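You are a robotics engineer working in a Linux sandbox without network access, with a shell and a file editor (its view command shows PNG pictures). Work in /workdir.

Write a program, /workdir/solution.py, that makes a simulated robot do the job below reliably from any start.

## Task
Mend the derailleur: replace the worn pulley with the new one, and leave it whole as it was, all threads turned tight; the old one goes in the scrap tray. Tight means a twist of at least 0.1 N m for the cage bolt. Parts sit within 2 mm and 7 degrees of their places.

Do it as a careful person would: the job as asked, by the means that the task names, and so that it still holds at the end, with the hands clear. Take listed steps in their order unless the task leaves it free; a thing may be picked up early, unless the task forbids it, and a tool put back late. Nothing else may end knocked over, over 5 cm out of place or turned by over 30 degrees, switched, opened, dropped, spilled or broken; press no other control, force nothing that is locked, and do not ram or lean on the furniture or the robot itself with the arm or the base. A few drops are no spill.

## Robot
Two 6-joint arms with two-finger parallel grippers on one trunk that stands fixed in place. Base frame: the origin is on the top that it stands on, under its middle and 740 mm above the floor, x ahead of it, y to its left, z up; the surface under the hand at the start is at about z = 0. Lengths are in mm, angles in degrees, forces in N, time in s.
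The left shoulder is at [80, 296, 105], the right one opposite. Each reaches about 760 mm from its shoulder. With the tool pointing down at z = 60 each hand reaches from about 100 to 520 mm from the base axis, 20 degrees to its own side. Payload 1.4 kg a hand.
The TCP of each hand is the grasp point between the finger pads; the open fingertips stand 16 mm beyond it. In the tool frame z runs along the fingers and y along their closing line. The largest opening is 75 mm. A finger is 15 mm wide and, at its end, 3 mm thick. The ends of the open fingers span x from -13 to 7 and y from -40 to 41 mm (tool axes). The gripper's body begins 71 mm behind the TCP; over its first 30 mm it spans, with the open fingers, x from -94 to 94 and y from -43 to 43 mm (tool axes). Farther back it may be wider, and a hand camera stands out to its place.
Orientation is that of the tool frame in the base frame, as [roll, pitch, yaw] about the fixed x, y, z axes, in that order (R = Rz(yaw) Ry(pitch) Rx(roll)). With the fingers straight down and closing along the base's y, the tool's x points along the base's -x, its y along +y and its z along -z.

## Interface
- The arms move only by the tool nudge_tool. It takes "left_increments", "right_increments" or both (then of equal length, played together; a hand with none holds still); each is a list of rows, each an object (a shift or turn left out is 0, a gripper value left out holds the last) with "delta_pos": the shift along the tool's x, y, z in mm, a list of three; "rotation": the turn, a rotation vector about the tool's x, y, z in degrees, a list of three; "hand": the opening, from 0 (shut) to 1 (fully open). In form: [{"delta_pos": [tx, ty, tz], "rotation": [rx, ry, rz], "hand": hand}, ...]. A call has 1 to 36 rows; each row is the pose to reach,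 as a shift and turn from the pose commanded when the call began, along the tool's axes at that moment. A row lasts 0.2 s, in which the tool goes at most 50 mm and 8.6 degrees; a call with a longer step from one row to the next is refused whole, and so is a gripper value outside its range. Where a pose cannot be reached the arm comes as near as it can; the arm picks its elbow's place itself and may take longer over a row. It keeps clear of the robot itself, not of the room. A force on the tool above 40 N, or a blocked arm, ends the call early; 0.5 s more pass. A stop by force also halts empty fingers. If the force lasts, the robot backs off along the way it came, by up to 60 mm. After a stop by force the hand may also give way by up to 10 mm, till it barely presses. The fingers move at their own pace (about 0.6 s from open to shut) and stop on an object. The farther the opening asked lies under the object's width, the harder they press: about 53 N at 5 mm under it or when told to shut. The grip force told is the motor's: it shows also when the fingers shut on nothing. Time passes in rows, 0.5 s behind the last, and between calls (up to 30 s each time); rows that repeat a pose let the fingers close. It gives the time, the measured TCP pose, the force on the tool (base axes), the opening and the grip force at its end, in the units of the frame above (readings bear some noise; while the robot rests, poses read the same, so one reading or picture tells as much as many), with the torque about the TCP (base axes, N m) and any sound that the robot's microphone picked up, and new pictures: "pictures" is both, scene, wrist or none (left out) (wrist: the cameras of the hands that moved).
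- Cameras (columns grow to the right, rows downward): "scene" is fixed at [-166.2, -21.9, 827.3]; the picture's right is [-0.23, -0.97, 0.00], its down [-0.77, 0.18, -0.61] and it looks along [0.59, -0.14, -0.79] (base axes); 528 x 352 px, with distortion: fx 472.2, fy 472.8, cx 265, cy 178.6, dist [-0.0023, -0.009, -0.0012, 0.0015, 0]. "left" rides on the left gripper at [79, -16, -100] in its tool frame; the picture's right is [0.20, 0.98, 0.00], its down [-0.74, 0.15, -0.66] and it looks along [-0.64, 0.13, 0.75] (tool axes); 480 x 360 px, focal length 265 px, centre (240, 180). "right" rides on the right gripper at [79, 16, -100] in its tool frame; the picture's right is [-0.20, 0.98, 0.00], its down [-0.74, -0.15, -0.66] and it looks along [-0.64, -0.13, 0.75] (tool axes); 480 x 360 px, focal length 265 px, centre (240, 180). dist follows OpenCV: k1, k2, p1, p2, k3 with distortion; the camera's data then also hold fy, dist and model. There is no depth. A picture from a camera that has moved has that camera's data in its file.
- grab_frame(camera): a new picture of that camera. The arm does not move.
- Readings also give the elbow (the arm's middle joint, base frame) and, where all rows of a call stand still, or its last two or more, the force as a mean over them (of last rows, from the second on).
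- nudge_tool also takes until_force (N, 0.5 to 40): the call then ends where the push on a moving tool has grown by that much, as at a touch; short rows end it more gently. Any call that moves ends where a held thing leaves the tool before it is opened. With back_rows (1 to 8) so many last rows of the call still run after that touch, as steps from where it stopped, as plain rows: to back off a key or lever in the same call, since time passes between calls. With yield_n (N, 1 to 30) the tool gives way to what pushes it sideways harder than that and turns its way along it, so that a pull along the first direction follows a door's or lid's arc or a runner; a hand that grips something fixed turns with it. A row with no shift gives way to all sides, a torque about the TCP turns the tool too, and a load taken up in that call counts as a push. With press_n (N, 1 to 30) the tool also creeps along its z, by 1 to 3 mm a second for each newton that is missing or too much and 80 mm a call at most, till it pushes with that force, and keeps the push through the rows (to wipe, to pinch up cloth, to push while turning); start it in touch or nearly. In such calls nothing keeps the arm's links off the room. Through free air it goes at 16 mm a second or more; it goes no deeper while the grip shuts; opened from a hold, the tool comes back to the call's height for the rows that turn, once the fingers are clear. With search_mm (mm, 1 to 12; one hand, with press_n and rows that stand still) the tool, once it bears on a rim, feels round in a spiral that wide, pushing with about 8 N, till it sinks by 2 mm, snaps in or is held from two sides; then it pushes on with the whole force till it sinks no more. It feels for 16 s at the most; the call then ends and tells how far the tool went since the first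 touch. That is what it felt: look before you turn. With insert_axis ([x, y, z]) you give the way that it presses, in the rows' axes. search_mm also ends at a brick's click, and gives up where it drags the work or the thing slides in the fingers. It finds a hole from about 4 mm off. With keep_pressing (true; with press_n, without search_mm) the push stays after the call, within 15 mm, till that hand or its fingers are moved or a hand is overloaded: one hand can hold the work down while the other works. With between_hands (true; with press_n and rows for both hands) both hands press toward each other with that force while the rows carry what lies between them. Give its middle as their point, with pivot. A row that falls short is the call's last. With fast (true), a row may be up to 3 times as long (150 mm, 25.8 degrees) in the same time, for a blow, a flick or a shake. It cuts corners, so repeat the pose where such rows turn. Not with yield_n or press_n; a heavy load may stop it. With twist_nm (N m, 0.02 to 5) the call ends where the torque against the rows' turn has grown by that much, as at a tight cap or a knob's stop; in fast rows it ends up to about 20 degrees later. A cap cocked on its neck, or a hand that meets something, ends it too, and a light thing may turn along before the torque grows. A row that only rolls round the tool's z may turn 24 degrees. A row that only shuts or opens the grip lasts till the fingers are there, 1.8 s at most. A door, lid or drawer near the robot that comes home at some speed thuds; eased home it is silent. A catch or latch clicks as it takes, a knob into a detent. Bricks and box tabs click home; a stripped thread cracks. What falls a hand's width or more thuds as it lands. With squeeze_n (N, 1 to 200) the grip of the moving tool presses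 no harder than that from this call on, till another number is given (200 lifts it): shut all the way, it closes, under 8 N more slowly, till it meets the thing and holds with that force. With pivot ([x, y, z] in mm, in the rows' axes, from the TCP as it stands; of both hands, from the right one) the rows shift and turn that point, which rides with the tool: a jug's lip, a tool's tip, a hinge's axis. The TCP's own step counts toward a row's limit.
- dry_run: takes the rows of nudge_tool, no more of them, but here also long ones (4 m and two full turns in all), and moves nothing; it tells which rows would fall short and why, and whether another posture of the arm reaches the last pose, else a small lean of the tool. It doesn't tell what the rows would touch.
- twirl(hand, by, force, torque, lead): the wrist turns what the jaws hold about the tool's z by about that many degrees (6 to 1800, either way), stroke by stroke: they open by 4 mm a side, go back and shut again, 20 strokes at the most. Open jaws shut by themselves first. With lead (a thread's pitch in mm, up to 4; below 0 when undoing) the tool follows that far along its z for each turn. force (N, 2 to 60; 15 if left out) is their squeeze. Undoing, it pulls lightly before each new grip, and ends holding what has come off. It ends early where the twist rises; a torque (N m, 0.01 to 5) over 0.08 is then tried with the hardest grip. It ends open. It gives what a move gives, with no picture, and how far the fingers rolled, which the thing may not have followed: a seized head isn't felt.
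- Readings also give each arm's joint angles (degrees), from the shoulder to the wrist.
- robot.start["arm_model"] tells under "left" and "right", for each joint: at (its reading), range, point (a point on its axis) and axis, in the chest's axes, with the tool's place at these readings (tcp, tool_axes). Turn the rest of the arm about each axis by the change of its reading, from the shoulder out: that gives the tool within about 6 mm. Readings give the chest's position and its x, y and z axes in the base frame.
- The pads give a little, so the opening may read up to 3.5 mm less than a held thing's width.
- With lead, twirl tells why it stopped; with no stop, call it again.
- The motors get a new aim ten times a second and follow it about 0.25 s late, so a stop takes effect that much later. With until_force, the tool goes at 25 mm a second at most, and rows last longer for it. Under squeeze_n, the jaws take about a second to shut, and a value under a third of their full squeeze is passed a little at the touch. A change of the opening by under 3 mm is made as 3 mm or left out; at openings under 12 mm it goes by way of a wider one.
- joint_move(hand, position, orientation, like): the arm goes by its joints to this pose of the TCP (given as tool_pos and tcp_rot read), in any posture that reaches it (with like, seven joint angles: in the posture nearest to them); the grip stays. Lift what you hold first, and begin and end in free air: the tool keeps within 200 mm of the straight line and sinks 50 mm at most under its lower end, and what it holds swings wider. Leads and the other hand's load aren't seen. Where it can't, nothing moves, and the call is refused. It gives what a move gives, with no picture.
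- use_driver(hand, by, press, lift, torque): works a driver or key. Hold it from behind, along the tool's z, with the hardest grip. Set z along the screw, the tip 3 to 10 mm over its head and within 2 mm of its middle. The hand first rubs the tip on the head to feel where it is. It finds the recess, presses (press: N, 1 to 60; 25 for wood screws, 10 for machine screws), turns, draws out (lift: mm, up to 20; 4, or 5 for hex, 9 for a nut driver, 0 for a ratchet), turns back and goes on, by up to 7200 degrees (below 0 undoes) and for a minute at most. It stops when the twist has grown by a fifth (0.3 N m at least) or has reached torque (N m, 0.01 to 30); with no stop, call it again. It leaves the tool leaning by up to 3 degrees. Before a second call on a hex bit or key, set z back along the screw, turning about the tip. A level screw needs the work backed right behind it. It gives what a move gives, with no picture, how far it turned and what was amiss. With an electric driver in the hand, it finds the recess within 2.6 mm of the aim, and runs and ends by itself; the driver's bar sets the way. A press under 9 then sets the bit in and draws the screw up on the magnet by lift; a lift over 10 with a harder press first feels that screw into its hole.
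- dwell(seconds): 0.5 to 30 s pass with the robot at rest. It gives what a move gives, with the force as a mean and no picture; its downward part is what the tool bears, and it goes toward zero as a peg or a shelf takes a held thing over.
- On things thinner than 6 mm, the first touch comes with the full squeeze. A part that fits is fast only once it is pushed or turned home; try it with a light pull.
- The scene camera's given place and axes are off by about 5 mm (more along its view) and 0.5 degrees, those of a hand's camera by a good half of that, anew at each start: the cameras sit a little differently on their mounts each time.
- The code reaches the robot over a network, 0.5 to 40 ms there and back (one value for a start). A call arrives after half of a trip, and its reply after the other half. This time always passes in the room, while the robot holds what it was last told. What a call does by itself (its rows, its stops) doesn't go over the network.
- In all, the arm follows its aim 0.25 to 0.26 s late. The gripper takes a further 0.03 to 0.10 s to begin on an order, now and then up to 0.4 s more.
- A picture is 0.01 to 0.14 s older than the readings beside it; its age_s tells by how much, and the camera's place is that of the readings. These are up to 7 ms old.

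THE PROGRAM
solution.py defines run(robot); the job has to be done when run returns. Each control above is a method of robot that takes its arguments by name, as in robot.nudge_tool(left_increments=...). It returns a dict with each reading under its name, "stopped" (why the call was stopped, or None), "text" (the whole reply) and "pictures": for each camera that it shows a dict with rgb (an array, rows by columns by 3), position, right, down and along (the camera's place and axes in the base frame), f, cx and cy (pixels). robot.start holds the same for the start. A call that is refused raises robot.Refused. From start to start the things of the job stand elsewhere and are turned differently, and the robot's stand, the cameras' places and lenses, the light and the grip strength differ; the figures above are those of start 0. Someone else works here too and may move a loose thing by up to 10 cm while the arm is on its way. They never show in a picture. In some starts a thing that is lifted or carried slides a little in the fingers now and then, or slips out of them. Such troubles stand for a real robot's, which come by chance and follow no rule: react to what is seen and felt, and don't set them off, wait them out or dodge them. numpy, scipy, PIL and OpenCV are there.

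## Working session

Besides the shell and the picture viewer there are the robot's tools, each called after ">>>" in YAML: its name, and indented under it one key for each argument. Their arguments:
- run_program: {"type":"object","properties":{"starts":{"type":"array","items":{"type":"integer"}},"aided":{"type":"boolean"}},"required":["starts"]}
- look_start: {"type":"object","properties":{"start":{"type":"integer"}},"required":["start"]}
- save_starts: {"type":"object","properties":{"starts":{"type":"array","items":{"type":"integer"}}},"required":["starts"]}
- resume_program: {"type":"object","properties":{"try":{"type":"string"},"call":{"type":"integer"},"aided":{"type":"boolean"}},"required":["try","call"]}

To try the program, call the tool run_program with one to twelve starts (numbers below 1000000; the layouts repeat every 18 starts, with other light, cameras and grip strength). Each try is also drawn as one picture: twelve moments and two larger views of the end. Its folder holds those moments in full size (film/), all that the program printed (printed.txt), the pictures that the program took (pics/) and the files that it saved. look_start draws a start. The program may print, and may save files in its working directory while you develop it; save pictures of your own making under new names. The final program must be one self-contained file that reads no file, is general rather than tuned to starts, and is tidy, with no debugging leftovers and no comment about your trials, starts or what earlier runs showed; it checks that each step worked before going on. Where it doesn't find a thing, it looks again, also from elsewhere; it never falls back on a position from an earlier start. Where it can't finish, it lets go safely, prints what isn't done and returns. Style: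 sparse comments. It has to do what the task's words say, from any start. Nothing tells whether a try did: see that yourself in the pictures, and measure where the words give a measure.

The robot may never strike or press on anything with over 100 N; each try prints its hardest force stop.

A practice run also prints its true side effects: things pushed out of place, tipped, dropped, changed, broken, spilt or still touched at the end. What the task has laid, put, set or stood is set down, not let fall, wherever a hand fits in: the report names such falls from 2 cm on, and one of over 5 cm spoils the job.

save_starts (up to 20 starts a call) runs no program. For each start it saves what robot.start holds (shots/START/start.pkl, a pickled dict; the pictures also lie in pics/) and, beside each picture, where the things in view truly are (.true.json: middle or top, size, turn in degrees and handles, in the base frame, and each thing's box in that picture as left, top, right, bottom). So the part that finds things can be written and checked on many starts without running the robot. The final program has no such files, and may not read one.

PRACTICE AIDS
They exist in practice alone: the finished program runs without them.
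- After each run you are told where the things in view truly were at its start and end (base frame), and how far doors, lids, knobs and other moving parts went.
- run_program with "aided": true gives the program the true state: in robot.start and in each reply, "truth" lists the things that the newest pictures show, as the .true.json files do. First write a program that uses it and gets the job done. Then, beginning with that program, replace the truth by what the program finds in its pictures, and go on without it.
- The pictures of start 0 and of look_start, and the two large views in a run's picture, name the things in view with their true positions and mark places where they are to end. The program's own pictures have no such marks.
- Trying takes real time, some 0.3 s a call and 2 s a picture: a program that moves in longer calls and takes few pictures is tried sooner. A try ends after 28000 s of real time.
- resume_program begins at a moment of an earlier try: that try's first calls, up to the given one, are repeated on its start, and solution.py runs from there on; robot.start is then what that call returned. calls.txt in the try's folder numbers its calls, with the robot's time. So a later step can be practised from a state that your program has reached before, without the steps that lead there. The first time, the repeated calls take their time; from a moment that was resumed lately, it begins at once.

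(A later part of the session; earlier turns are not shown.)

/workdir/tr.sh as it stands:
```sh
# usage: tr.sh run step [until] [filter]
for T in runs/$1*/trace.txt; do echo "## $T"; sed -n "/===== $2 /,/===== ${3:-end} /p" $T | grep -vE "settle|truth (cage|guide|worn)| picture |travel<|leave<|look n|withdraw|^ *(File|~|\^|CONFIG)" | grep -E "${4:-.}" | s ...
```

```bash
cd /workdir; sed -n "/===== 9 /,/===== 10 /p" runs/033_start15/trace.txt | grep -vE "truth (guide|worn)| picture |travel<|leave<|look n|withdraw" | sed 's/go<move<//; s/  */ /g; s/\[ /[/g' | cut -c1-150 | head -130
```

```text
===== 9 tightening the first cage bolt after call 744 770
748 878s move<servo<come_to_bolt<tighten 1 [-0.9 -0.6 85.3 -0.3 0.5 146.8] F [-1.1, -0.1, 0.7] Mz -0.02 w 20.8 
749 879s move<settle<servo<come_to_bolt<tighten 1 [-0.8 -0.8 85. -0.3 0.4 146.9] F [-1.6, -0.8, -0.8] Mz 0.01 w 20.8 
750 880s move<settle<servo<come_to_bolt<tighten 1 [0.3 -0.2 86.7 0.1 0.3 147.1] F [0.3, 1.0, 0.6] Mz 0.0 w 20.8 
751 880s move<settle<servo<come_to_bolt<tighten 1 [-0.2 -0. 86.8 0.1 0.3 147.2] F [0.0, -0.2, -0.3] Mz -0.03 w 20.8 
752 881s move<settle<servo<come_to_bolt<tighten 1 [-0.8 -0.4 86.8 -0.1 0.3 147.3] F [0.0, 0.0, -0.5] Mz 0.02 w 20.8 
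753 882s move<settle<servo<come_to_bolt<tighten 1 [-0.2 -1.3 87. -0.1 0.3 146.9] F [-0.7, 0.1, -0.3] Mz -0.03 w 20.8 
754 883s move<settle<servo<come_to_bolt<tighten 1 [-0.2 -1.3 87. -0.1 0.3 146.9] F [0.4, 0.7, -0.2] Mz 0.02 w 20.8 
 gauge n 24 1.0 expected 0.08 now 0.23
756 883s move<grip_flange<tighten 1 [-0.5 -1.8 77.2 -0.2 0.5 147.1] F [1.8, 1.3, 0.9] Mz -0.03 w 20.8 
757 884s move<settle<grip_flange<tighten 1 [-0.9 0.4 76.5 0.1 0.2 147.3] F [-0.9, -0.8, -0.5] Mz 0.01 w 20.8 
758 885s move<settle<grip_flange<tighten 1 [0.4 -0.1 77.5 0.1 0.2 147.1] F [-1.4, -1.0, -1.2] Mz 0.0 w 20.8 
759 887s move<grip_flange<tighten 6 [-0.6 1.4 76.1 0.8 -0.3 146.8] F [-1.4, -0.8, 4.8] Mz -0.01 w 20.8 
760 888s fingers<grip_flange<tighten 3 [-0.6 1. 76.3 0.7 -0.3 146.8] F [-0.3, -1.0, 3.8] Mz 0.02 w 11.8 
761 895s roll<tighten 32 [0.6 0.2 76.1 0.6 -0.7 132.8] F [0.0, 0.1, 3.5] Mz 0.01 w 11.8 
762 902s roll<tighten 32 [0.6 0.1 76.3 0.4 -0.9 117.7] F [0.1, 0.4, 5.0] Mz 0.05 w 11.8 
763 903s fingers<turn_back<tighten 3 [0.9 0.7 76.5 0.5 -1.1 117.3] F [0.9, 0.0, 3.2] Mz 0.04 w 20.8 
764 904s move<turn_back<tighten 1 [-0.4 0.3 86.7 0.5 0.2 117.2] F [-1.1, 0.3, -0.1] Mz 0.02 w 20.8 
765 905s roll<turn_back<tighten 3 [0.6 1.1 83.9 0.3 0.6 146.9] F [1.4, 0.3, 0.1] Mz -0.02 w 20.8 
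 truth cage bolt [-0.7 -0.7 76. ] 30.0 0
 gauge n 24 1.0 expected 0.23 now 0.33
767 906s roll<twist<tighten 4 [0.7 0.4 84.1 0.2 0.6 145.2] F [-0.5, -0.7, -0.2] Mz 0.03 w 20.8 
768 908s roll<twist<tighten 4 [0.8 0.1 84.4 0.2 0.6 143.3] F [-2.0, -0.3, -0.6] Mz 0.03 w 20.8 
769 909s roll<twist<tighten 4 [0.3 1.1 84.5 0.4 0.5 141.4] F [-1.5, -0.7, 0.6] Mz 0.02 w 20.8 
770 910s roll<twist<tighten 4 [0.3 1. 84.3 0.4 0.5 139.1] F [-0.5, 0.5, -0.7] Mz 0.03 w 20.8 
771 912s roll<twist<tighten 4 [0.5 1.8 85.3 0.6 0.4 137.2] F [-0.2, -0.2, 0.0] Mz 0.01 w 20.8 
772 913s roll<twist<tighten 4 [-0. 0.6 85.6 0.5 0.6 135.2] F [-0.2, -0.1, -0.2] Mz 0.01 w 20.8 
773 914s move<grip_head<tighten 1 [-0.1 -0.8 76.7 -0.3 0.4 135.1] F [-0.1, -0.5, 1.9] Mz 0.01 w 15.9 
774 915s move<settle<grip_head<tighten 1 [-0.5 -0.6 76.7 -0.3 0.5 135.1] F [-0.1, -0.7, 0.4] Mz -0.02 w 15.9 
775 916s move<settle<grip_head<tighten 1 [-1. -0.2 76.6 -0.1 0.3 135.2] F [-1.1, -0.9, -1.0] Mz 0.02 w 15.9 
776 917s move<settle<grip_head<tighten 1 [0.3 0.1 77.6 0. 0.2 135. ] F [-0.5, -0.3, 0.3] Mz -0.03 w 15.9 
777 918s fingers<grip_head<tighten 3 [-0.2 0.5 77.6 0. 0.4 134.9] F [-1.1, 0.0, -0.4] Mz 0.0 w 12.4 
778 919s fingers<grip_head<tighten 3 [0.3 1.5 77.4 0.1 0.1 135. ] F [-0.5, 1.8, 0.1] Mz -0.01 w 15.6 
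779 920s move<grip_head<tighten 3 [0.2 2.3 76.6 0.2 0.5 115.1] F [-2.0, -0.8, -0.1] Mz 0.05 w 15.4 
780 921s move<settle<grip_head<tighten 1 [-0.1 1. 76.6 0.1 0.2 114.9] F [1.8, 1.0, 0.4] Mz -0.01 w 15.4 
781 922s move<settle<grip_head<tighten 1 [-0.5 -0.5 76.7 -0.1 0.6 115. ] F [0.3, 0.3, -0.1] Mz -0.03 w 15.6 
782 923s move<settle<grip_head<tighten 1 [-0.2 -0.4 76.9 0.2 0.2 115. ] F [1.4, 0.6, 0.3] Mz 0.01 w 15.4 
783 923s move<settle<grip_head<tighten 1 [-0.3 -0.4 77.6 -0.3 0.5 115.1] F [-0.5, -0.3, 0.5] Mz 0.0 w 15.4 
784 925s fingers<grip_head<tighten 3 [0.4 -0.3 77.7 -0.2 0.3 115.2] F [0.3, 1.0, 1.0] Mz -0.02 w 12.4 
785 926s fingers<grip_head<tighten 3 [0.7 -0.4 77.7 -0.2 0.3 115.2] F [0.9, 0.6, 0.6] Mz 0.0 w 16.3 
786 927s move<grip_head<tighten 3 [0.1 -0.9 78. -0.3 0.5 94.9] F [-1.4, -0.9, 0.0] Mz 0.02 w 16.3 
787 928s move<settle<grip_head<tighten 1 [0. -0.2 77.9 -0.3 0.5 94.9] F [-0.1, 0.7, 1.2] Mz 0.01 w 16.3 
788 929s fingers<grip_head<tighten 3 [0.1 0.3 77.7 -0.2 0.3 95.1] F [0.1, -0.5, 0.0] Mz 0.02 w 12.4 
789 930s fingers<grip_head<tighten 3 [0. 0.2 77.6 -0.2 0.3 95.1] F [-0.2, -0.3, -0.1] Mz -0.03 w 15.4 
790 931s move<grip_head<tighten 3 [0.6 1.1 77.6 0.3 0.3 75. ] F [0.8, 0.5, 0.2] Mz 0.01 w 15.4 
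791 932s move<settle<grip_head<tighten 1 [0.5 0.7 77.3 0. 0.1 75.2] F [-0.4, -0.6, 0.1] Mz 0.04 w 15.4 
792 933s move<settle<grip_head<tighten 1 [-0.8 0.2 77.4 -0.1 0.5 75.1] F [-0.3, -0.1, -0.9] Mz 0.02 w 15.4 
793 933s move<settle<grip_head<tighten 1 [0.2 0.8 77.6 0. 0.3 75.1] F [-1.1, -0.5, -0.6] Mz 0.0 w 15.4 
794 934s move<settle<grip_head<tighten 1 [-0.2 -0. 76.9 -0.1 0.5 75.1] F [1.5, 0.0, 0.6] Mz -0.05 w 15.4 
795 936s fingers<grip_head<tighten 3 [0.2 0. 76.8 -0.1 0.4 75.2] F [1.5, 0.5, 0.4] Mz 0.0 w 12.6 
796 937s fingers<grip_head<tighten 3 [0. -0.1 76.8 -0.1 0.4 75.2] F [0.8, 0.2, 0.4] Mz 0.01 w 15.6 
797 938s fingers<grip_head<tighten 3 [0. -0.1 76.8 -0.1 0.4 75.2] F [1.3, 0.3, 0.1] Mz 0.03 w 12.2 
798 939s roll<twist<tighten 4 [0.5 -0.5 77. -0. 0.3 73.6] F [-1.1, 0.3, 0.5] Mz 0.05 w 12.2 
799 941s roll<twist<tighten 4 [0.3 -0.7 77. -0. 0.3 71.4] F [-1.6, -0.1, 1.0] Mz 0.02 w 12.2 
800 942s roll<twist<tighten 4 [0.3 -0.7 76.9 -0.1 0.2 69.4] F [-1.2, 0.2, -0.2] Mz 0.03 w 12.2 
801 943s roll<twist<tighten 4 [0.5 -0.5 77. -0.2 -0.1 67.7] F [0.2, 0.3, -0.4] Mz -0.02 w 12.2 
802 945s fingers<turn_back<tighten 3 [-0.1 -0.2 76.8 0. 0.3 67.3] F [-0.5, -0.2, 0.2] Mz 0.0 w 21.1 
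803 945s move<turn_back<tighten 1 [-0. -0.5 83.3 -0.1 0.5 67.3] F [-1.5, -0.4, -0.9] Mz -0.03 w 21.1 
804 947s roll<turn_back<tighten 5 [0.3 -0.7 82.2 -0.3 1.2 146.4] F [0.0, 0.0, 0.2] Mz -0.01 w 21.1 
 truth cage bolt [-0.7 -0.7 76. ] 26.0 0
 gauge n 24 1.0 expected 0.33 now 0.42
809 950s move<servo<come_to_bolt<run_in<tighten 1 [0. -1.2 86.5 0.1 0.3 177.1] F [1.1, 0.2, 0.7] Mz -0.01 w 21.1 
810 951s move<settle<servo<come_to_bolt<run_in 1 [-0.3 -0. 88.7 0.1 0.3 177.2] F [-2.6, -1.0, -0.7] Mz 0.03 w 21.1 
811 952s move<settle<servo<come_to_bolt<run_in 1 [0.5 -0.1 88.5 0.2 0.3 177.2] F [-1.0, -0.6, 0.1] Mz -0.01 w 21.1 
812 952s move<settle<servo<come_to_bolt<run_in 1 [-0. -0. 88.6 0. -0. 177.2] F [0.0, -0.4, 0.3] Mz 0.0 w 21.1 
 gauge n 24 1.0 expected 0.42 now 0.31
814 953s move<grip_flange<run_in<tighten 1 [0. -0.5 78.5 -0.1 0.4 176.9] F [-0.9, -0.7, 0.0] Mz -0.03 w 21.1 
815 955s move<grip_flange<run_in<tighten 5 [-0.9 0.2 75.9 0.5 -0.1 177. ] F [1.2, 0.3, 5.8] Mz 0.03 w 21.1 
816 956s fingers<grip_flange<run_in<tighten 3 [-0.6 0.3 75.9 0.6 -0.2 177. ] F [1.4, 0.7, 5.1] Mz -0.02 w 11.8 
817 957s roll<run_in<tighten 31 [-0.3 0.5 76.2 0.7 -0.5 165.5] F [0.8, 0.7, 0.8] Mz -0.01 w 11.8 stopped in row 3 (right hand): the torque grew by the
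818 959s fingers<turn_back<run_in<tighten 3 [-0.2 0.8 76.5 0.7 -0.6 165.7] F [-0.1, -0.3, 0.1] Mz 0.0 w 20.8 
819 960s move<turn_back<run_in<tighten 1 [0.1 -0.4 89.4 0.4 -0.4 165.8] F [-0.3, -0.6, -1.1] Mz -0.03 w 20.8 
820 960s roll<turn_back<run_in<tighten 2 [0.1 1.2 91.3 0.9 -0.5 177.2] F [1.2, 0.3, -0.5] Mz 0.0 w 20.8 
 truth cage bolt [-0.7 -0.7 76. ] 15.0 0
 gauge n 24 1.0 expected -0.2 now 0.16
825 964s move<servo<come_to_bolt<tighten 1 [-2. -0.1 88.8 -0.2 0.4 147.3] F [1.3, -0.4, 1.4] Mz 0.02 w 20.8 
826 964s move<settle<servo<come_to_bolt<tighten 1 [-0.3 -0.9 86. -0.1 0.4 147. ] F [-3.1, -0.4, -1.1] Mz 0.01 w 20.8 
827 965s move<settle<servo<come_to_bolt<tighten 1 [-1.1 1.7 87.6 0.4 0.1 147.4] F [0.8, -0.2, 2.0] Mz 0.03 w 20.8 
828 966s move<settle<servo<come_to_bolt<tighten 1 [-1.3 -0.7 88. -0.2 0.3 146.9] F [-0.7, -0.6, -0.5] Mz 0.02 w 20.8 
829 967s move<settle<servo<come_to_bolt<tighten 1 [-0. -0.4 86.5 -0.1 0.3 147.3] F [0.5, 0.3, 0.2] Mz 0.02 w 20.8 
830 967s move<settle<servo<come_to_bolt<tighten 1 [-0.8 -0.8 86.8 -0.1 0.4 147. ] F [0.7, 0.7, 0.3] Mz 0.0 w 20.8 
831 968s move<settle<servo<come_to_bolt<tighten 1 [0.4 -0.1 87.3 0.1 0.5 147.1] F [-2.6, -0.2, -1.4] Mz -0.03 w 20.8 
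 gauge n 24 1.0 expected 0.16 now 0.46
833 969s move<grip_flange<tighten 1 [-1. -2.1 76.4 -0.3 0.3 147.2] F [-0.5, 0.2, 2.2] Mz 0.04 w 20.8 
834 970s move<settle<grip_flange<tighten 1 [0.8 1. 77.4 0.1 0.3 147.1] F [-2.0, -0.8, -0.4] Mz 0.0 w 20.8 
835 970s move<settle<grip_flange<tighten 1 [-0.6 0.5 76.9 0. 0.3 147.2] F [1.7, 0.7, 0.5] Mz 0.04 w 20.8 
836 971s move<settle<grip_flange<tighten 1 [0.6 -0.3 76.9 0. 0.3 147.1] F [0.0, 0.0, -0.2] Mz 0.05 w 20.8 
837 973s move<grip_flange<tighten 5 [0.6 -0.1 76.6 0. 0.2 146.9] F [0.2, 0.0, 6.3] Mz 0.02 w 20.8 
838 974s fingers<grip_flange<tighten 3 [0.7 -0.1 76.6 0.6 -0.1 146.9] F [-0.2, 0.5, 4.1] Mz -0.02 w 12.2 
839 981s roll<tighten 32 [0.7 -0.5 76.3 0.4 -0.4 132.4] F [-0.7, 0.9, 4.5] Mz 0.01 w 12.2 
840 988s roll<tighten 32 [0.2 -0.5 76.3 0.1 -0.5 117.5] F [-2.2, -1.1, 2.8] Mz 0.05 w 12.2 
841 989s fingers<turn_back<tighten 3 [1.9 0.1 76.4 0.5 -0.7 117.1] F [0.6, 0.5, 3.2] Mz 0.03 w 21.1 
842 990s move<turn_back<tighten 1 [0.6 -0.2 85.3 0.3 0.2 116.9] F [-1.8, -1.2, -0.8] Mz 0.02 w 21.1 
843 991s roll<turn_back<tighten 3 [1.4 0.1 82.9 -0.1 0.8 146.4] F [0.6, 0.6, 0.2] Mz 0.0 w 21.1 
 truth cage bolt [-0.7 -0.7 76. ] -13.0 0
 gauge n 24 1.0 expected 0.46 now 0.35
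845 992s roll<twist<tighten 4 [2.5 -1. 84.5 -0. 0.6 145. ] F [0.6, -0.2, -0.7] Mz -0.03 w 21.1 
846 994s roll<twist<tighten 4 [2.5 -0.6 84.8 0. 0.6 142.8] F [-0.6, 0.6, -0.1] Mz 0.03 w 21.1 
847 995s roll<twist<tighten 4 [2. -0.1 85.9 0.2 0.5 141.1] F [-0.8, -0.9, -0.2] Mz -0.02 w 21.1 
848 996s roll<twist<tighten 4 [1.9 -0.4 84.9 0.1 0.5 138.9] F [-0.3, -0.1, -0.4] Mz 0.0 w 21.1 
849 998s roll<twist<tighten 4 [2. 0.2 84.3 0. 0.6 136.9] F [0.0, -0.3, 0.1] Mz 0.0 w 21.1 
850 999s roll<twist<tighten 4 [1.7 -0.3 83.2 -0.1 0.6 135. ] F [-0.6, -0.2, 0.9] Mz 0.04 w 21.1 
851 1000s move<grip_head<tighten 1 [-0.6 1.2 77.2 0.1 0.3 135.1] F [-0.1, 0.6, -0.7] Mz -0.01 w 16.1 
852 1001s move<settle<grip_head<tighten 1 [-0.4 0.5 77. 0. 0.4 135. ] F [-0.2, 0.5, 0.2] Mz -0.01 w 16.1 
853 1002s move<settle<grip_head<tighten 1 [-0.6 0.1 77.2 0.1 0.3 135. ] F [0.5, 0.0, 0.5] Mz -0.03 w 16.1 
854 1003s move<settle<grip_head<tighten 1 [0. -0.7 77.2 -0.1 0.4 134.9] F [-1.1, 0.3, -0.1] Mz -0.02 w 16.1 
855 1003s move<settle<grip_head<tighten 1 [0.2 0.6 79. 0. 0.4 135.3] F [-0.9, 0.8, -1.2] Mz -0.01 w 16.1 
856 1005s fingers<grip_head<tighten 3 [0.3 0.4 79. 0. 0.4 135.3] F [-1.4, -0.6, -0.2] Mz -0.01 w 7.3 
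857 1006s fingers<grip_head<tighten 3 [0.4 0.4 79. 0. 0.4 135.2] F [-0.4, 0.1, 0.0] Mz -0.01 w 16.3 
858 1007s move<grip_head<tighten 3 [1.4 -0.7 78. -0.2 0.2 115. ] F [-2.2, -0.6, -0.6] Mz 0.0 w 16.3 
859 1008s move<settle<grip_head<tighten 1 [0.1 0.7 77.2 -0.1 0.1 115. ] F [-0.2, 0.3, 0.9] Mz -0.01 w 16.3 
860 1009s move<settle<grip_head<tighten 1 [-0.3 -0.1 77. 0. 0.7 115.1] F [0.7, -0.3, 0.6] Mz 0.01 w 16.3 
861 1010s move<settle<grip_head<tighten 1 [-0.2 -0.3 77.1 0.2 0.4 115.1] F [0.2, 0.3, 0.2] Mz 0.05 w 16.3 
862 1010s move<settle<grip_head<tighten 1 [-0.6 -0.3 78.4 -0.1 0.3 115.2] F [-1.1, -1.3, -1.4] Mz -0.04 w 16.3 
863 1012s fingers<grip_head<tighten 3 [0.6 0.3 79. 0.1 0.2 115.2] F [0.3, 0.8, 1.1] Mz -0.01 w 7.3 stopped in row 3 (right hand): the held thing left 
864 1013s fingers<grip_head<tighten 3 [0.5 0.2 79. 0. 0.1 115.1] F [-0.5, -0.1, -0.5] Mz 0.01 w 16.3 
865 1014s move<grip_head<tighten 3 [1.4 -1.4 79.2 0.3 0.4 95. ] F [-1.4, 0.9, -1.0] Mz 0.05 w 16.3 
866 1015s move<settle<grip_head<tighten 1 [-0.6 0.2 78.6 0.1 0.2 95.1] F [-0.3, 0.0, 0.6] Mz 0.01 w 16.3 
867 1015s move<settle<grip_head<tighten 1 [-0.1 0.2 78.3 0.2 0.1 95.1] F [0.6, 0.5, -0.2] Mz 0.01 w 16.3 
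868 1017s fingers<grip_head<tighten 3 [0.1 -0. 77.6 -0.1 0.4 95. ] F [-0.2, -0.5, 0.3] Mz -0.01 w 12.6 
869 1018s fingers<grip_head<tighten 3 [0. 0.5 77.6 0. 0.3 95.1] F [-0.2, -0.4, 0.1] Mz 0.05 w 15.6 
870 1019s move<grip_head<tighten 3 [0.5 1.9 76.9 -0. 0.1 75.4] F [1.1, 1.3, 0.3] Mz 0.06 w 15.6 
871 1020s move<settle<grip_head<tighten 1 [0.1 1.5 77.1 0. 0.3 75.1] F [0.4, 0.2, 0.7] Mz 0.01 w 15.6 
872 1020s move<settle<grip_head<tighten 1 [0.2 0.3 77. -0.1 0.4 75. ] F [1.6, 1.1, 1.3] Mz 0.02 w 15.6 
873 1021s move<settle<grip_head<tighten 1 [0.3 -0.5 77.3 -0.2 0.4 74.9] F [0.6, 0.2, 0.8] Mz -0.03 w 15.6 
874 1022s move<settle<grip_head<tighten 1 [-0. -0.7 76.8 -0.2 0.5 74.9] F [1.2, 0.0, 1.0] Mz 0.02 w 15.6 
875 1023s fingers<grip_head<tighten 3 [0. -0.8 76.9 -0.3 0.4 75. ] F [0.7, 0.7, 0.5] Mz -0.01 w 12.4 
876 1024s fingers<grip_head<tighten 3 [0. -0.6 76.8 -0.1 0.5 75.1] F [0.9, 0.6, 0.9] Mz -0.01 w 15.4 
877 1026s fingers<grip_head<tighten 3 [-0.1 -0.6 76.9 -0.1 0.3 75.2] F [0.6, -0.4, 0.5] Mz 0.01 w 12.0 
878 1027s roll<twist<tighten 4 [0.3 -1.1 76.9 -0.1 0.2 73.6] F [0.4, 0.6, -0.4] Mz 0.02 w 12.0 
```

```bash
cd /workdir; sed -n "/===== 6 /,/===== end /p" runs/033_start15/trace.txt | grep -E "=====|truth|gauge|PRINT|twist of|roll<run_in|roll<tighten" | sed 's/go<move<//; s/  */ /g; s/\[ /[/g' | cut -c1-130 | head -150; ls runs/033_start15; cat runs/033_start15/printed.txt
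```

```text
===== 6 putting the cage plate back after call 512 495
 truth cage plate [40.3 -89.8 22. ] -29.0 1
 truth cage bolt [7.1 -97.6 17. ] -18.0 1
 truth cage bolt [75.7 -78.5 16. ] -71.0 1
 truth cage plate [36.1 -2.1 112. ] -45.0 1
 truth cage bolt [2.1 -0.7 107. ] -34.0 1
 truth cage bolt [73.5 -1.4 106. ] -87.0 1
 truth cage plate [36.8 0. 93. ] -45.0 1
 truth cage bolt [2.1 0.7 88. ] -34.0 1
 truth cage bolt [74.2 0.7 87. ] -87.0 1
 truth cage plate [36.1 -0.7 90. ] -45.0 1
 truth cage bolt [2.1 0.7 85. ] -34.0 1
 truth cage bolt [73.5 0. 84. ] -87.0 1
 truth cage bolt [-0.7 -0.7 79. ] -33.0 0
 truth cage bolt [70.7 0. 79. ] -85.0 0
===== 7 running the second cage bolt in after call 580 577
 gauge n 19 0.79 expected 5.1 now 4.67
592 680s roll<run_in 13 [72.9 -1.4 77.3 -0.7 -0.1 -62.4] F [0.1, 0.0, 0.1] Mz -0.02 w 12.2 
 truth cage bolt [70.7 0. 79. ] 49.0 0
 gauge n 20 0.83 expected 4.17 now 3.99
600 691s roll<run_in 13 [72. 0.3 79.7 -0.5 -0.1 -62.9] F [1.1, 0.1, 0.9] Mz 0.05 w 12.2 
 truth cage bolt [70.7 0. 78. ] 179.0 0
 gauge n 22 0.92 expected 3.48 now 3.38
607 702s roll<run_in 13 [71.4 1.2 78.8 -0.3 0. -62.3] F [1.2, -0.9, 0.5] Mz 0.01 w 12.4 
 truth cage bolt [70.7 0. 78. ] -48.0 0
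 gauge n 21 1.0 expected 2.88 now 2.91
617 715s roll<run_in 13 [71. 1.6 76.9 0. 0.1 -62.9] F [-0.3, -0.2, -0.2] Mz 0.02 w 12.2 
 truth cage bolt [70.7 0. 77. ] 85.0 0
 gauge n 23 0.96 expected 2.4 now 2.37
627 728s roll<run_in 13 [71.1 2.1 76.3 -0.5 0.1 -62.6] F [0.0, 0.3, 0.1] Mz 0.01 w 12.3 
 truth cage bolt [70.7 0. 77. ] -144.0 0
 gauge n 24 1.0 expected 1.87 now 1.76
637 740s roll<run_in 13 [72. 0.5 76.3 -0.3 0.2 -62.3] F [2.0, 0.1, 2.0] Mz 0.02 w 12.2 
 truth cage bolt [70.7 0. 76. ] -7.0 0
 gauge n 24 1.0 expected 1.25 now 1.11
645 752s roll<run_in 13 [72.2 0.3 77.5 -0.8 -0.4 -62.7] F [0.1, 0.6, 0.2] Mz 0.01 w 12.2 
 truth cage bolt [70.7 0. 76. ] 118.0 0
 gauge n 21 1.0 expected 0.6 now 0.54
654 764s roll<run_in 30 [73.5 -1.5 77. 0.4 -0.8 128.2] F [1.0, 1.8, 1.5] Mz -0.02 w 12.2 stopped in row 6 (right hand): the torque
 truth cage plate [34.6 -0.7 80. ] -45.0 0
 truth cage bolt [70.7 0. 76. ] 81.0 0
 gauge n 24 1.0 expected 0.03 now 0.22
===== 8 running the first cage bolt in after call 658 671
 gauge n 22 0.92 expected 5.18 now 4.62
674 781s roll<run_in 13 [0.5 -0.3 79.5 -0.6 -0.6 -54.7] F [1.3, -0.7, 0.4] Mz -0.02 w 12.2 
 truth cage bolt [-0.7 -0.7 79. ] 96.0 0
 gauge n 24 1.0 expected 4.11 now 3.89
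682 792s roll<run_in 13 [-0.1 0. 78.6 -0.9 0.1 -54.9] F [0.6, 0.6, 0.1] Mz 0.03 w 12.2 
 truth cage bolt [-0.7 -0.7 78. ] -137.0 0
 gauge n 24 1.0 expected 3.38 now 3.24
690 803s roll<run_in 13 [-0.7 0.7 78.7 -0.8 -0.3 -54.8] F [-0.1, 0.1, 0.5] Mz 0.01 w 12.3 
 truth cage bolt [-0.7 -0.7 78. ] -7.0 0
 gauge n 24 1.0 expected 2.73 now 2.68
700 816s roll<run_in 13 [0.8 -0.8 76.8 -1.1 -0.4 -54.5] F [0.4, -1.0, -0.1] Mz 0.04 w 12.2 
 truth cage bolt [-0.7 -0.7 77. ] 124.0 0
 gauge n 24 1.0 expected 2.17 now 2.11
710 829s roll<run_in 13 [-0.6 0.4 76. -0. -0.5 -54.9] F [0.8, 0.9, 0.1] Mz 0.03 w 12.2 
 truth cage bolt [-0.7 -0.7 77. ] -110.0 0
 gauge n 24 1.0 expected 1.59 now 1.63
719 842s roll<run_in 13 [-0.6 1.1 76.6 -0.2 -0.2 -54.4] F [2.2, 0.4, 0.0] Mz 0.05 w 12.3 
 truth cage bolt [-0.7 -0.7 76. ] 19.0 0
 gauge n 24 1.0 expected 1.12 now 1.14
729 855s roll<run_in 13 [-1. 1. 76.6 -0.3 -0.4 -54.7] F [1.4, -0.4, 2.7] Mz 0.03 w 12.2 
 truth cage plate [35.4 0. 80. ] -46.0 0
 truth cage bolt [-0.7 -0.7 76. ] 152.0 0
 gauge n 23 1.0 expected 0.63 now 0.6
740 871s roll<run_in 31 [-0.1 -0.8 76.9 0.4 -1.1 87.9] F [0.4, -0.2, 1.6] Mz -0.03 w 11.8 stopped in row 13 (right hand): the torq
 truth cage bolt [-0.7 -0.7 76. ] 60.0 0
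 gauge n 24 1.0 expected 0.09 now 0.08
===== 9 tightening the first cage bolt after call 744 770
 gauge n 24 1.0 expected 0.08 now 0.23
761 895s roll<tighten 32 [0.6 0.2 76.1 0.6 -0.7 132.8] F [0.0, 0.1, 3.5] Mz 0.01 w 11.8 
762 902s roll<tighten 32 [0.6 0.1 76.3 0.4 -0.9 117.7] F [0.1, 0.4, 5.0] Mz 0.05 w 11.8 
 truth cage bolt [-0.7 -0.7 76. ] 30.0 0
 gauge n 24 1.0 expected 0.23 now 0.33
 truth cage bolt [-0.7 -0.7 76. ] 26.0 0
 gauge n 24 1.0 expected 0.33 now 0.42
 gauge n 24 1.0 expected 0.42 now 0.31
817 957s roll<run_in<tighten 31 [-0.3 0.5 76.2 0.7 -0.5 165.5] F [0.8, 0.7, 0.8] Mz -0.01 w 11.8 stopped in row 3 (right hand): th
 truth cage bolt [-0.7 -0.7 76. ] 15.0 0
 gauge n 24 1.0 expected -0.2 now 0.16
 gauge n 24 1.0 expected 0.16 now 0.46
839 981s roll<tighten 32 [0.7 -0.5 76.3 0.4 -0.4 132.4] F [-0.7, 0.9, 4.5] Mz 0.01 w 12.2 
840 988s roll<tighten 32 [0.2 -0.5 76.3 0.1 -0.5 117.5] F [-2.2, -1.1, 2.8] Mz 0.05 w 12.2 
 truth cage bolt [-0.7 -0.7 76. ] -13.0 0
 gauge n 24 1.0 expected 0.46 now 0.35
 truth cage bolt [-0.7 -0.7 76. ] -14.0 0
 gauge n 24 1.0 expected 0.35 now 0.48
 gauge n 24 1.0 expected 0.48 now 0.29
902 1051s roll<run_in<tighten 31 [1.6 -0.9 76.7 0.4 -0.9 125.9] F [-2.0, 0.5, -0.4] Mz 0.04 w 12.0 stopped in row 8 (right hand): 
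 truth cage plate [34.6 -0.7 80. ] -46.0 0
 truth cage bolt [-0.7 -0.7 75. ] -64.0 0
 gauge n 24 1.0 expected -0.22 now 0.08
 gauge n 24 1.0 expected 0.08 now 0.26
923 1074s roll<tighten 32 [0.7 0.5 76.1 0.5 -0.6 132.6] F [-0.1, 0.8, 5.7] Mz 0.02 w 11.8 
924 1081s roll<tighten 32 [0.5 0.5 76.3 0.5 -0.7 117.7] F [-0.4, 1.2, 5.8] Mz 0.02 w 11.8 
 truth cage bolt [-0.7 -0.7 75. ] -93.0 0
 gauge n 24 1.0 expected 0.26 now 0.25
 gauge n 24 1.0 expected 0.25 now 0.26
 gauge n 24 1.0 expected 0.26 now 0.09
985 1141s roll<run_in<tighten 31 [0.7 0.3 76.1 0.6 -0.4 166.4] F [0.3, 1.0, 1.3] Mz -0.01 w 11.8 stopped in row 3 (right hand): th
 truth cage bolt [-0.7 -0.7 75. ] -104.0 0
 gauge n 23 0.96 expected -0.43 now 0.05
 gauge n 24 1.0 expected 0.05 now 0.24
1000 1160s roll<tighten 32 [0.7 0.2 75.9 0.4 -0.5 132.4] F [-1.2, 1.6, 5.5] Mz 0.01 w 12.2 
1001 1167s roll<tighten 32 [0.6 0.4 76.1 0.6 -0.8 117.7] F [-0.6, 0.5, 4.9] Mz 0.06 w 12.0 
 truth cage bolt [-0.7 -0.7 75. ] -132.0 0
 gauge n 24 1.0 expected 0.24 now 0.2
 truth cage bolt [-0.7 -0.7 75. ] -163.0 0
 gauge n 24 1.0 expected 0.2 now 0.08
PRINT Not certain: a cage bolt was only felt to hold 0.02 N m.
===== 10 tightening the second cage bolt after call 1062 1156
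 gauge n 24 1.0 expected 0.22 now 0.55
1077 1254s roll<tighten 32 [72.8 -0.3 75.7 0.4 -0.7 120.7] F [-0.8, 0.6, 3.3] Mz 0.05 w 11.7 
1078 1261s roll<tighten 32 [72.7 -0.5 75.8 0.4 -0.9 105.7] F [0.4, 0.3, 3.1] Mz 0.03 w 11.8 
 truth cage bolt [70.7 0. 76. ] 49.0 0
 gauge n 19 1.0 expected 0.55 now 0.64
 truth cage bolt [70.7 0. 76. ] 37.0 0
 gauge n 19 1.0 expected 0.64 now 0.88
 gauge n 24 1.0 expected 0.88 now 0.62
1141 1326s roll<run_in<tighten 30 [73.3 -1.3 77. 0.1 -1.3 72.9] F [1.1, -0.1, 1.5] Mz -0.02 w 11.8 stopped in row 13 (right hand):
 truth cage bolt [70.7 0. 76. ] -52.0 0
 gauge n 24 1.0 expected 0.11 now 0.07
 gauge n 23 0.96 expected 0.07 now 0.2
1163 1351s roll<tighten 32 [72.7 0.1 75.8 0.2 -0.4 120.9] F [-0.8, 0.1, 2.5] Mz -0.03 w 11.8 
1164 1358s roll<tighten 32 [73. 0.3 75.9 0.1 -0.6 105.8] F [-0.4, 0.5, 3.2] Mz 0.03 w 11.8 
 truth cage bolt [70.7 0. 75. ] -77.0 0
 gauge n 24 1.0 expected 0.2 now 0.26
 truth cage plate [34.6 -0.7 80. ] -44.0 0
 truth cage bolt [70.7 0. 75. ] -93.0 0
 gauge n 23 0.96 expected 0.26 now 0.18
 gauge n 24 1.0 expected 0.18 now 0.11
1227 1421s roll<run_in<tighten 30 [73.4 -0.7 76.4 0.2 -0.4 130.7] F [2.6, 0.5, 1.2] Mz -0.03 w 12.2 stopped in row 6 (right hand):
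 truth cage plate [34.6 0.7 80. ] -45.0 0
 truth cage bolt [70.7 0. 75. ] -128.0 0
 gauge n 24 1.0 expected -0.39 now -0.18
 gauge n 22 0.92 expected -0.18 now -0.03
1247 1443s roll<tighten 32 [73.1 -0.3 75.6 0.2 -0.7 120.9] F [0.2, 1.3, 3.4] Mz 0.04 w 11.8 
1248 1450s roll<tighten 32 [73.5 -0.1 75.8 0.2 -1. 106. ] F [0.9, -0.7, 5.7] Mz 0.09 w 11.8 
 truth cage bolt [70.7 0. 75. ] -161.0 0
 gauge n 24 1.0 expected -0.03 now -0.02
 truth cage bolt [70.7 0. 75. ] -169.0 0
 gauge n 21 0.95 expected -0.02 now -0.02
 gauge n 24 1.0 expected -0.02 now -0.18
1290 1492s roll<run_in<tighten 30 [73.1 -0.9 77. 0.1 -0.8 130.8] F [0.8, 0.2, 0.8] Mz 0.01 w 11.8 stopped in row 6 (right hand): t
 truth cage bolt [70.7 0. 75. ] 159.0 0
 gauge n 24 1.0 expected -0.69 now -0.16
 gauge n 22 0.92 expected -0.16 now 0.03
1312 1516s roll<tighten 32 [73.1 0.1 76. 0.4 -0.4 120.8] F [-0.6, -0.6, 3.0] Mz 0.04 w 11.8 
1313 1524s roll<tighten 32 [73.3 -0.3 76.2 0.3 -0.7 105.9] F [-1.4, -0.6, 2.4] Mz 0.03 w 11.8 
calls.txt
film
film.png
pics
pics.pkl
printed.txt
solution.py
step0.pkl
step1.pkl
step10.pkl
step11.pkl
step2.pkl
step3.pkl
step4.pkl
step5.pkl
step6.pkl
step7.pkl
step8.pkl
step9.pkl
trace.txt
Setback: the new pulley isn't where it was.
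Setback: the new pulley wasn't gripped well.
Setback: the new pulley wasn't gripped well.
Not certain: a cage bolt was only felt to hold 0.02 N m.
Not certain: a cage bolt was only felt to hold 0.02 N m.
ran through
```

```bash
cd /workdir; for r in 032_start0 033_start3 033_start4 033_start10; do echo "## $r"; sed -n "/===== 7 /,/===== end /p" runs/$r/trace.txt | grep -E "=====|truth cage bolt|PRINT|roll<run_in|roll<tighten|twist<tighten|fingers<grip_head" | awk '/=====/{print; next} /truth/{printf "  B(%s)", $(NF-1); next} /PRINT/{print ""; print; next} /twist<tighten/{ if ($0 ~ /w (20|21)/) next; match($0,/Mz [-0-9.]+ w [0-9.]+/); s=substr($0,RSTART+3,RLENGTH-3); sub(/ w /,"/",s); printf " %s", s; next} /grip_head/{match($0,/w [0-9.]+/); s=substr($0,RSTART+2,RLENGTH-2); if (s+0<15) printf " g%s", s; next} {match($0,/Mz [-0-9.]+/); printf "\n %s Mz%s %s", $3, substr($0,RSTART+2,RLENGTH-2), ($0 ~ /stopped/ ? "STOP" : "")}' ; done | cut -c1-260
```

```text
## 032_start0
===== 7 running the second cage bolt in after call 396 347

 roll<run_in Mz 0.02   B(92.0)
 roll<run_in Mz 0.0   B(-140.0)
 roll<run_in Mz 0.02   B(-10.0)
 roll<run_in Mz 0.01   B(107.0)
 roll<run_in Mz 0.06   B(-121.0)
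 roll<run_in Mz 0.01   B(5.0)
 roll<run_in Mz 0.05   B(134.0)
 roll<run_in Mz -0.03 STOP  B(-34.0)===== 8 running the first cage bolt in after call 474 423

 roll<run_in Mz 0.01   B(102.0)
 roll<run_in Mz 0.04   B(-131.0)
 roll<run_in Mz 0.01   B(-2.0)
 roll<run_in Mz 0.0   B(130.0)
 roll<run_in Mz -0.01   B(-103.0)
 roll<run_in Mz 0.03   B(25.0)
 roll<run_in Mz 0.04   B(159.0)
 roll<run_in Mz 0.02   B(-77.0)
 roll<run_in Mz 0.04   B(42.0)
 roll<run_in Mz -0.04 STOP  B(-39.0)===== 9 tightening the first cage bolt after call 561 538

 roll<tighten Mz 0.11 
 roll<tighten Mz 0.11   B(-52.0) g6.8 g6.0 0.14/6.0 0.15/6.2 0.18/6.2 0.21/6.2  B(-54.0)
PRINT A cage bolt holds a twist of 0.18 N m.
===== 10 tightening the second cage bolt after call 602 591

 roll<tighten Mz 0.03 
 roll<tighten Mz 0.02   B(-53.0)  B(-66.0) g6.8 g6.0 0.01/6.0 0.0/6.0 0.01/6.0 0.04/6.0 0.05/6.0 0.0/6.0 0.05/6.0 -0.03/6.0 -0.02/6.0 0.02/6.0 0.06/6.0 0.05/6.0 0.04/6.0 -0.01/6.0 0.04/6.0 0.01/6.0 0.04/6.0 0.01/6.0 0.0/6.0 0.04/6.0 0.04/6.0 0.02/6.0  B(-108.0
 roll<run_in<tighten Mz 0.04   B(30.0)
 roll<run_in<tighten Mz -0.03 STOP  B(-48.0)
 roll<tighten Mz 0.08 
 roll<tighten Mz 0.12   B(-63.0) g6.5 g6.0 0.11/6.0 0.14/6.2 0.2/6.2 0.16/6.2 0.15/6.2 0.11/6.5 0.17/6.5 0.14/6.5 0.13/6.8 0.17/6.8 0.12/6.8 0.07/6.8 0.13/7.0  B(-67.0)
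PRINT A cage bolt holds a twist of 0.15 N m.
===== 11 checking the derailleur after call 731 809

PRINT ran through
===== end 735 812
## 033_start3
===== 7 running the second cage bolt in after call 410 418

 roll<run_in Mz 0.02   B(110.0)
 roll<run_in Mz 0.05   B(-123.0)
 roll<run_in Mz 0.02   B(16.0)
 roll<run_in Mz 0.03   B(142.0)
 roll<run_in Mz 0.03   B(-90.0)
 roll<run_in Mz 0.01   B(45.0)
 roll<run_in Mz 0.01   B(171.0)
 roll<run_in Mz 0.0   B(-61.0)
 roll<run_in Mz -0.03 STOP  B(-166.0)===== 8 running the first cage bolt in after call 496 519

 roll<run_in Mz -0.02   B(173.0)
 roll<run_in Mz 0.06   B(-61.0)
 roll<run_in Mz 0.04   B(59.0)
 roll<run_in Mz 0.04 STOP  B(-40.0)
 roll<run_in Mz 0.03   B(86.0)
 roll<run_in Mz 0.03   B(-147.0)
 roll<run_in Mz -0.01   B(-16.0)
 roll<run_in Mz -0.02   B(114.0)
 roll<run_in Mz -0.02   B(-123.0)
 roll<run_in Mz 0.02 STOP  B(35.0)===== 9 tightening the first cage bolt after call 589 660

 roll<tighten Mz 0.06 
 roll<tighten Mz 0.09   B(24.0) g7.3 g7.0 g6.4 -0.07/6.2 -0.06/6.2 0.0/6.2 0.06/6.2 0.05/6.2 0.12/6.2 0.09/6.2 0.14/6.2 0.15/6.2 0.18/6.2 0.15/6.2 0.16/6.2 0.21/6.2  B(16.0)
PRINT A cage bolt holds a twist of 0.16 N m.
===== 10 tightening the second cage bolt after call 642 739

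 roll<tighten Mz 0.01 
 roll<tighten Mz -0.01   B(160.0) g6.7 g6.2 0.05/6.2 0.02/6.2 0.06/6.2 0.04/6.2 0.03/6.2 0.0/6.2 0.03/6.2 0.09/6.2 0.03/6.2 -0.02/6.2 -0.01/6.2 0.05/6.2 -0.01/6.2 0.01/6.2 0.04/6.2 0.02/6.2 -0.02/6.2 -0.03/6.2 0.02/6.2 0.0/6.2 0.04/6.2 0.02/6.2  B(118.0)
 roll<run_in<tighten Mz -0.04 STOP  B(-13.0)
 roll<tighten Mz 0.09 
 roll<tighten Mz 0.15   B(-46.0) g7.0 g7.0 0.02/7.0 0.01/7.0 0.06/7.0 0.01/6.7 -0.02/6.7 -0.12/6.7 -0.06/6.7 -0.09/6.4 -0.09/6.4 -0.09/6.2 -0.03/6.2 0.04/6.2 0.02/6.2 0.08/6.2 0.1/6.2 0.12/6.2 0.18/6.2 0.19/6.2
PRINT A cage bolt holds a twist of 0.16 N m.
===== 11 checking the derailleur after call 774 947

PRINT ran through
===== end 778 951
## 033_start4
===== 7 running the second cage bolt in after call 453 482

 roll<run_in Mz -0.02 
 roll<run_in Mz -0.01   B(-126.0)
 roll<run_in Mz 0.02   B(0.0)
 roll<run_in Mz -0.01   B(126.0)
 roll<run_in Mz 0.03   B(-104.0)
 roll<run_in Mz -0.03   B(27.0)
 roll<run_in Mz 0.02   B(153.0)
 roll<run_in Mz -0.02   B(-78.0)
 roll<run_in Mz 0.01   B(58.0)
 roll<run_in Mz 0.05 STOP  B(-35.0)===== 8 running the first cage bolt in after call 546 625

 roll<run_in Mz 0.0   B(-14.0)
 roll<run_in Mz 0.02   B(115.0)
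 roll<run_in Mz 0.01   B(-112.0)
 roll<run_in Mz 0.0   B(13.0)
 roll<run_in Mz 0.02   B(141.0)
 roll<run_in Mz 0.06   B(-88.0)
 roll<run_in Mz 0.01   B(41.0)
 roll<run_in Mz 0.03   B(164.0)
 roll<run_in Mz 0.01   B(-78.0)
 roll<run_in Mz -0.02 STOP  B(-139.0)===== 9 tightening the first cage bolt after call 645 792

 roll<tighten Mz 0.06 
 roll<tighten Mz 0.15   B(-173.0) g6.6 g5.9 0.19/5.9 0.18/6.3 0.14/6.3 0.19/6.3  B(-174.0)
PRINT A cage bolt holds a twist of 0.16 N m.
===== 10 tightening the second cage bolt after call 687 861

 roll<tighten Mz 0.09 
 roll<tighten Mz 0.06   B(-65.0) g12.6 g7.3 g7.0 g6.6 -0.05/6.6 -0.03/6.6 -0.04/6.6 -0.06/6.6 -0.03/6.3 -0.05/6.3 -0.09/6.3 -0.09/5.9 0.06/5.9 0.08/5.9 0.09/6.3 0.16/6.3 0.18/6.3 0.18/6.3 0.18/6.6  B(-66.0)
PRINT A cage bolt holds a twist of 0.16 N m.
===== 11 checking the derailleur after call 746 950

PRINT ran through
===== end 750 953
## 033_start10
===== 7 running the second cage bolt in after call 462 490

 roll<run_in Mz 0.04   B(163.0)
 roll<run_in Mz 0.05   B(-92.0)
 roll<run_in Mz -0.02   B(39.0)
 roll<run_in Mz 0.03   B(162.0)
 roll<run_in Mz 0.03   B(-77.0)
 roll<run_in Mz 0.01   B(45.0)
 roll<run_in Mz 0.03   B(166.0)
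 roll<run_in Mz 0.01   B(-73.0)
 roll<run_in Mz 0.03   B(43.0)
 roll<run_in Mz 0.07 STOP  B(12.0)===== 8 running the first cage bolt in after call 559 628

 roll<run_in Mz 0.03   B(84.0)
 roll<run_in Mz 0.05   B(-156.0)
 roll<run_in Mz -0.01   B(-36.0)
 roll<run_in Mz 0.02   B(84.0)
 roll<run_in Mz 0.0   B(-156.0)
 roll<run_in Mz 0.03   B(-36.0)  B(13.0)
 roll<run_in Mz 0.07   B(84.0)
 roll<run_in Mz -0.03 STOP  B(-54.0)===== 9 tightening the first cage bolt after call 638 744

 roll<tighten Mz 0.04 
 roll<tighten Mz 0.11   B(-84.0) g12.5 g12.5 g12.5 g12.5 g6.1 0.01/6.1 0.04/6.1 -0.02/6.1 0.03/6.1 -0.01/6.1 0.05/6.1 0.05/6.1 -0.02/6.1 0.04/6.1 0.0/6.1 0.03/6.1 0.04/6.1 0.03/6.1 0.03/6.1 0.01/6.1 0.02/6.1 0.06/6.1 0.0/6.1 0.03/6.1 0.02/6.1 0.04/6.1 0.03/6.1
 roll<run_in<tighten Mz -0.07 STOP  B(-147.0)
 roll<tighten Mz 0.02 
 roll<tighten Mz 0.05   B(-180.0) g12.5 g7.4 g12.5 g12.5 g6.1 0.02/6.1 0.01/6.1 -0.04/6.1 0.0/6.1 0.03/6.1 0.01/6.1 0.01/6.1 0.03/6.1 0.04/6.1 -0.04/6.1 -0.02/6.1 0.01/6.1 0.0/6.1 0.05/6.1 0.0/6.1 0.02/6.1 0.02/6.1 0.02/6.1 0.02/6.1 0.03/6.1 0.06/6.1 0.02/6.1 
 roll<run_in<tighten Mz -0.08 STOP  B(-24.0)
 roll<tighten Mz 0.06 
 roll<tighten Mz 0.05   B(-34.0) g7.0 g7.0 0.03/7.0 0.07/7.0 0.01/7.0 0.0/7.0  B(-39.0)
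 roll<run_in<tighten Mz -0.03 STOP  B(-44.0)
 roll<tighten Mz 0.09 
 roll<tighten Mz 0.11   B(-62.0) g6.6 g6.1 0.13/6.1 0.11/6.1 0.14/6.2 0.17/6.1 0.17/6.2 0.17/6.2 0.16/6.4 0.16/6.4 0.15/6.6 0.13/6.6 0.11/6.6 0.13/6.7 0.1/6.7 0.14/6.7 0.09/6.7 0.08/6.7 0.09/6.9  B(-69.0)
PRINT A cage bolt holds a twist of 0.15 N m.
===== 10 tightening the second cage bolt after call 961 1230

 roll<tighten Mz 0.17 
 roll<tighten Mz 0.04   B(-8.0) g12.5 g7.4 g12.3 g12.5 g6.6 0.14/6.6 0.17/6.6 0.15/6.6 0.14/6.7 0.16/6.7 0.11/6.7 0.13/6.7 0.07/6.7 0.07/6.9  B(-9.0)
PRINT A cage bolt holds a twist of 0.13 N m.
===== 11 checking the derailleur after call 1032 1308

PRINT ran through
===== end 1036 1311
```

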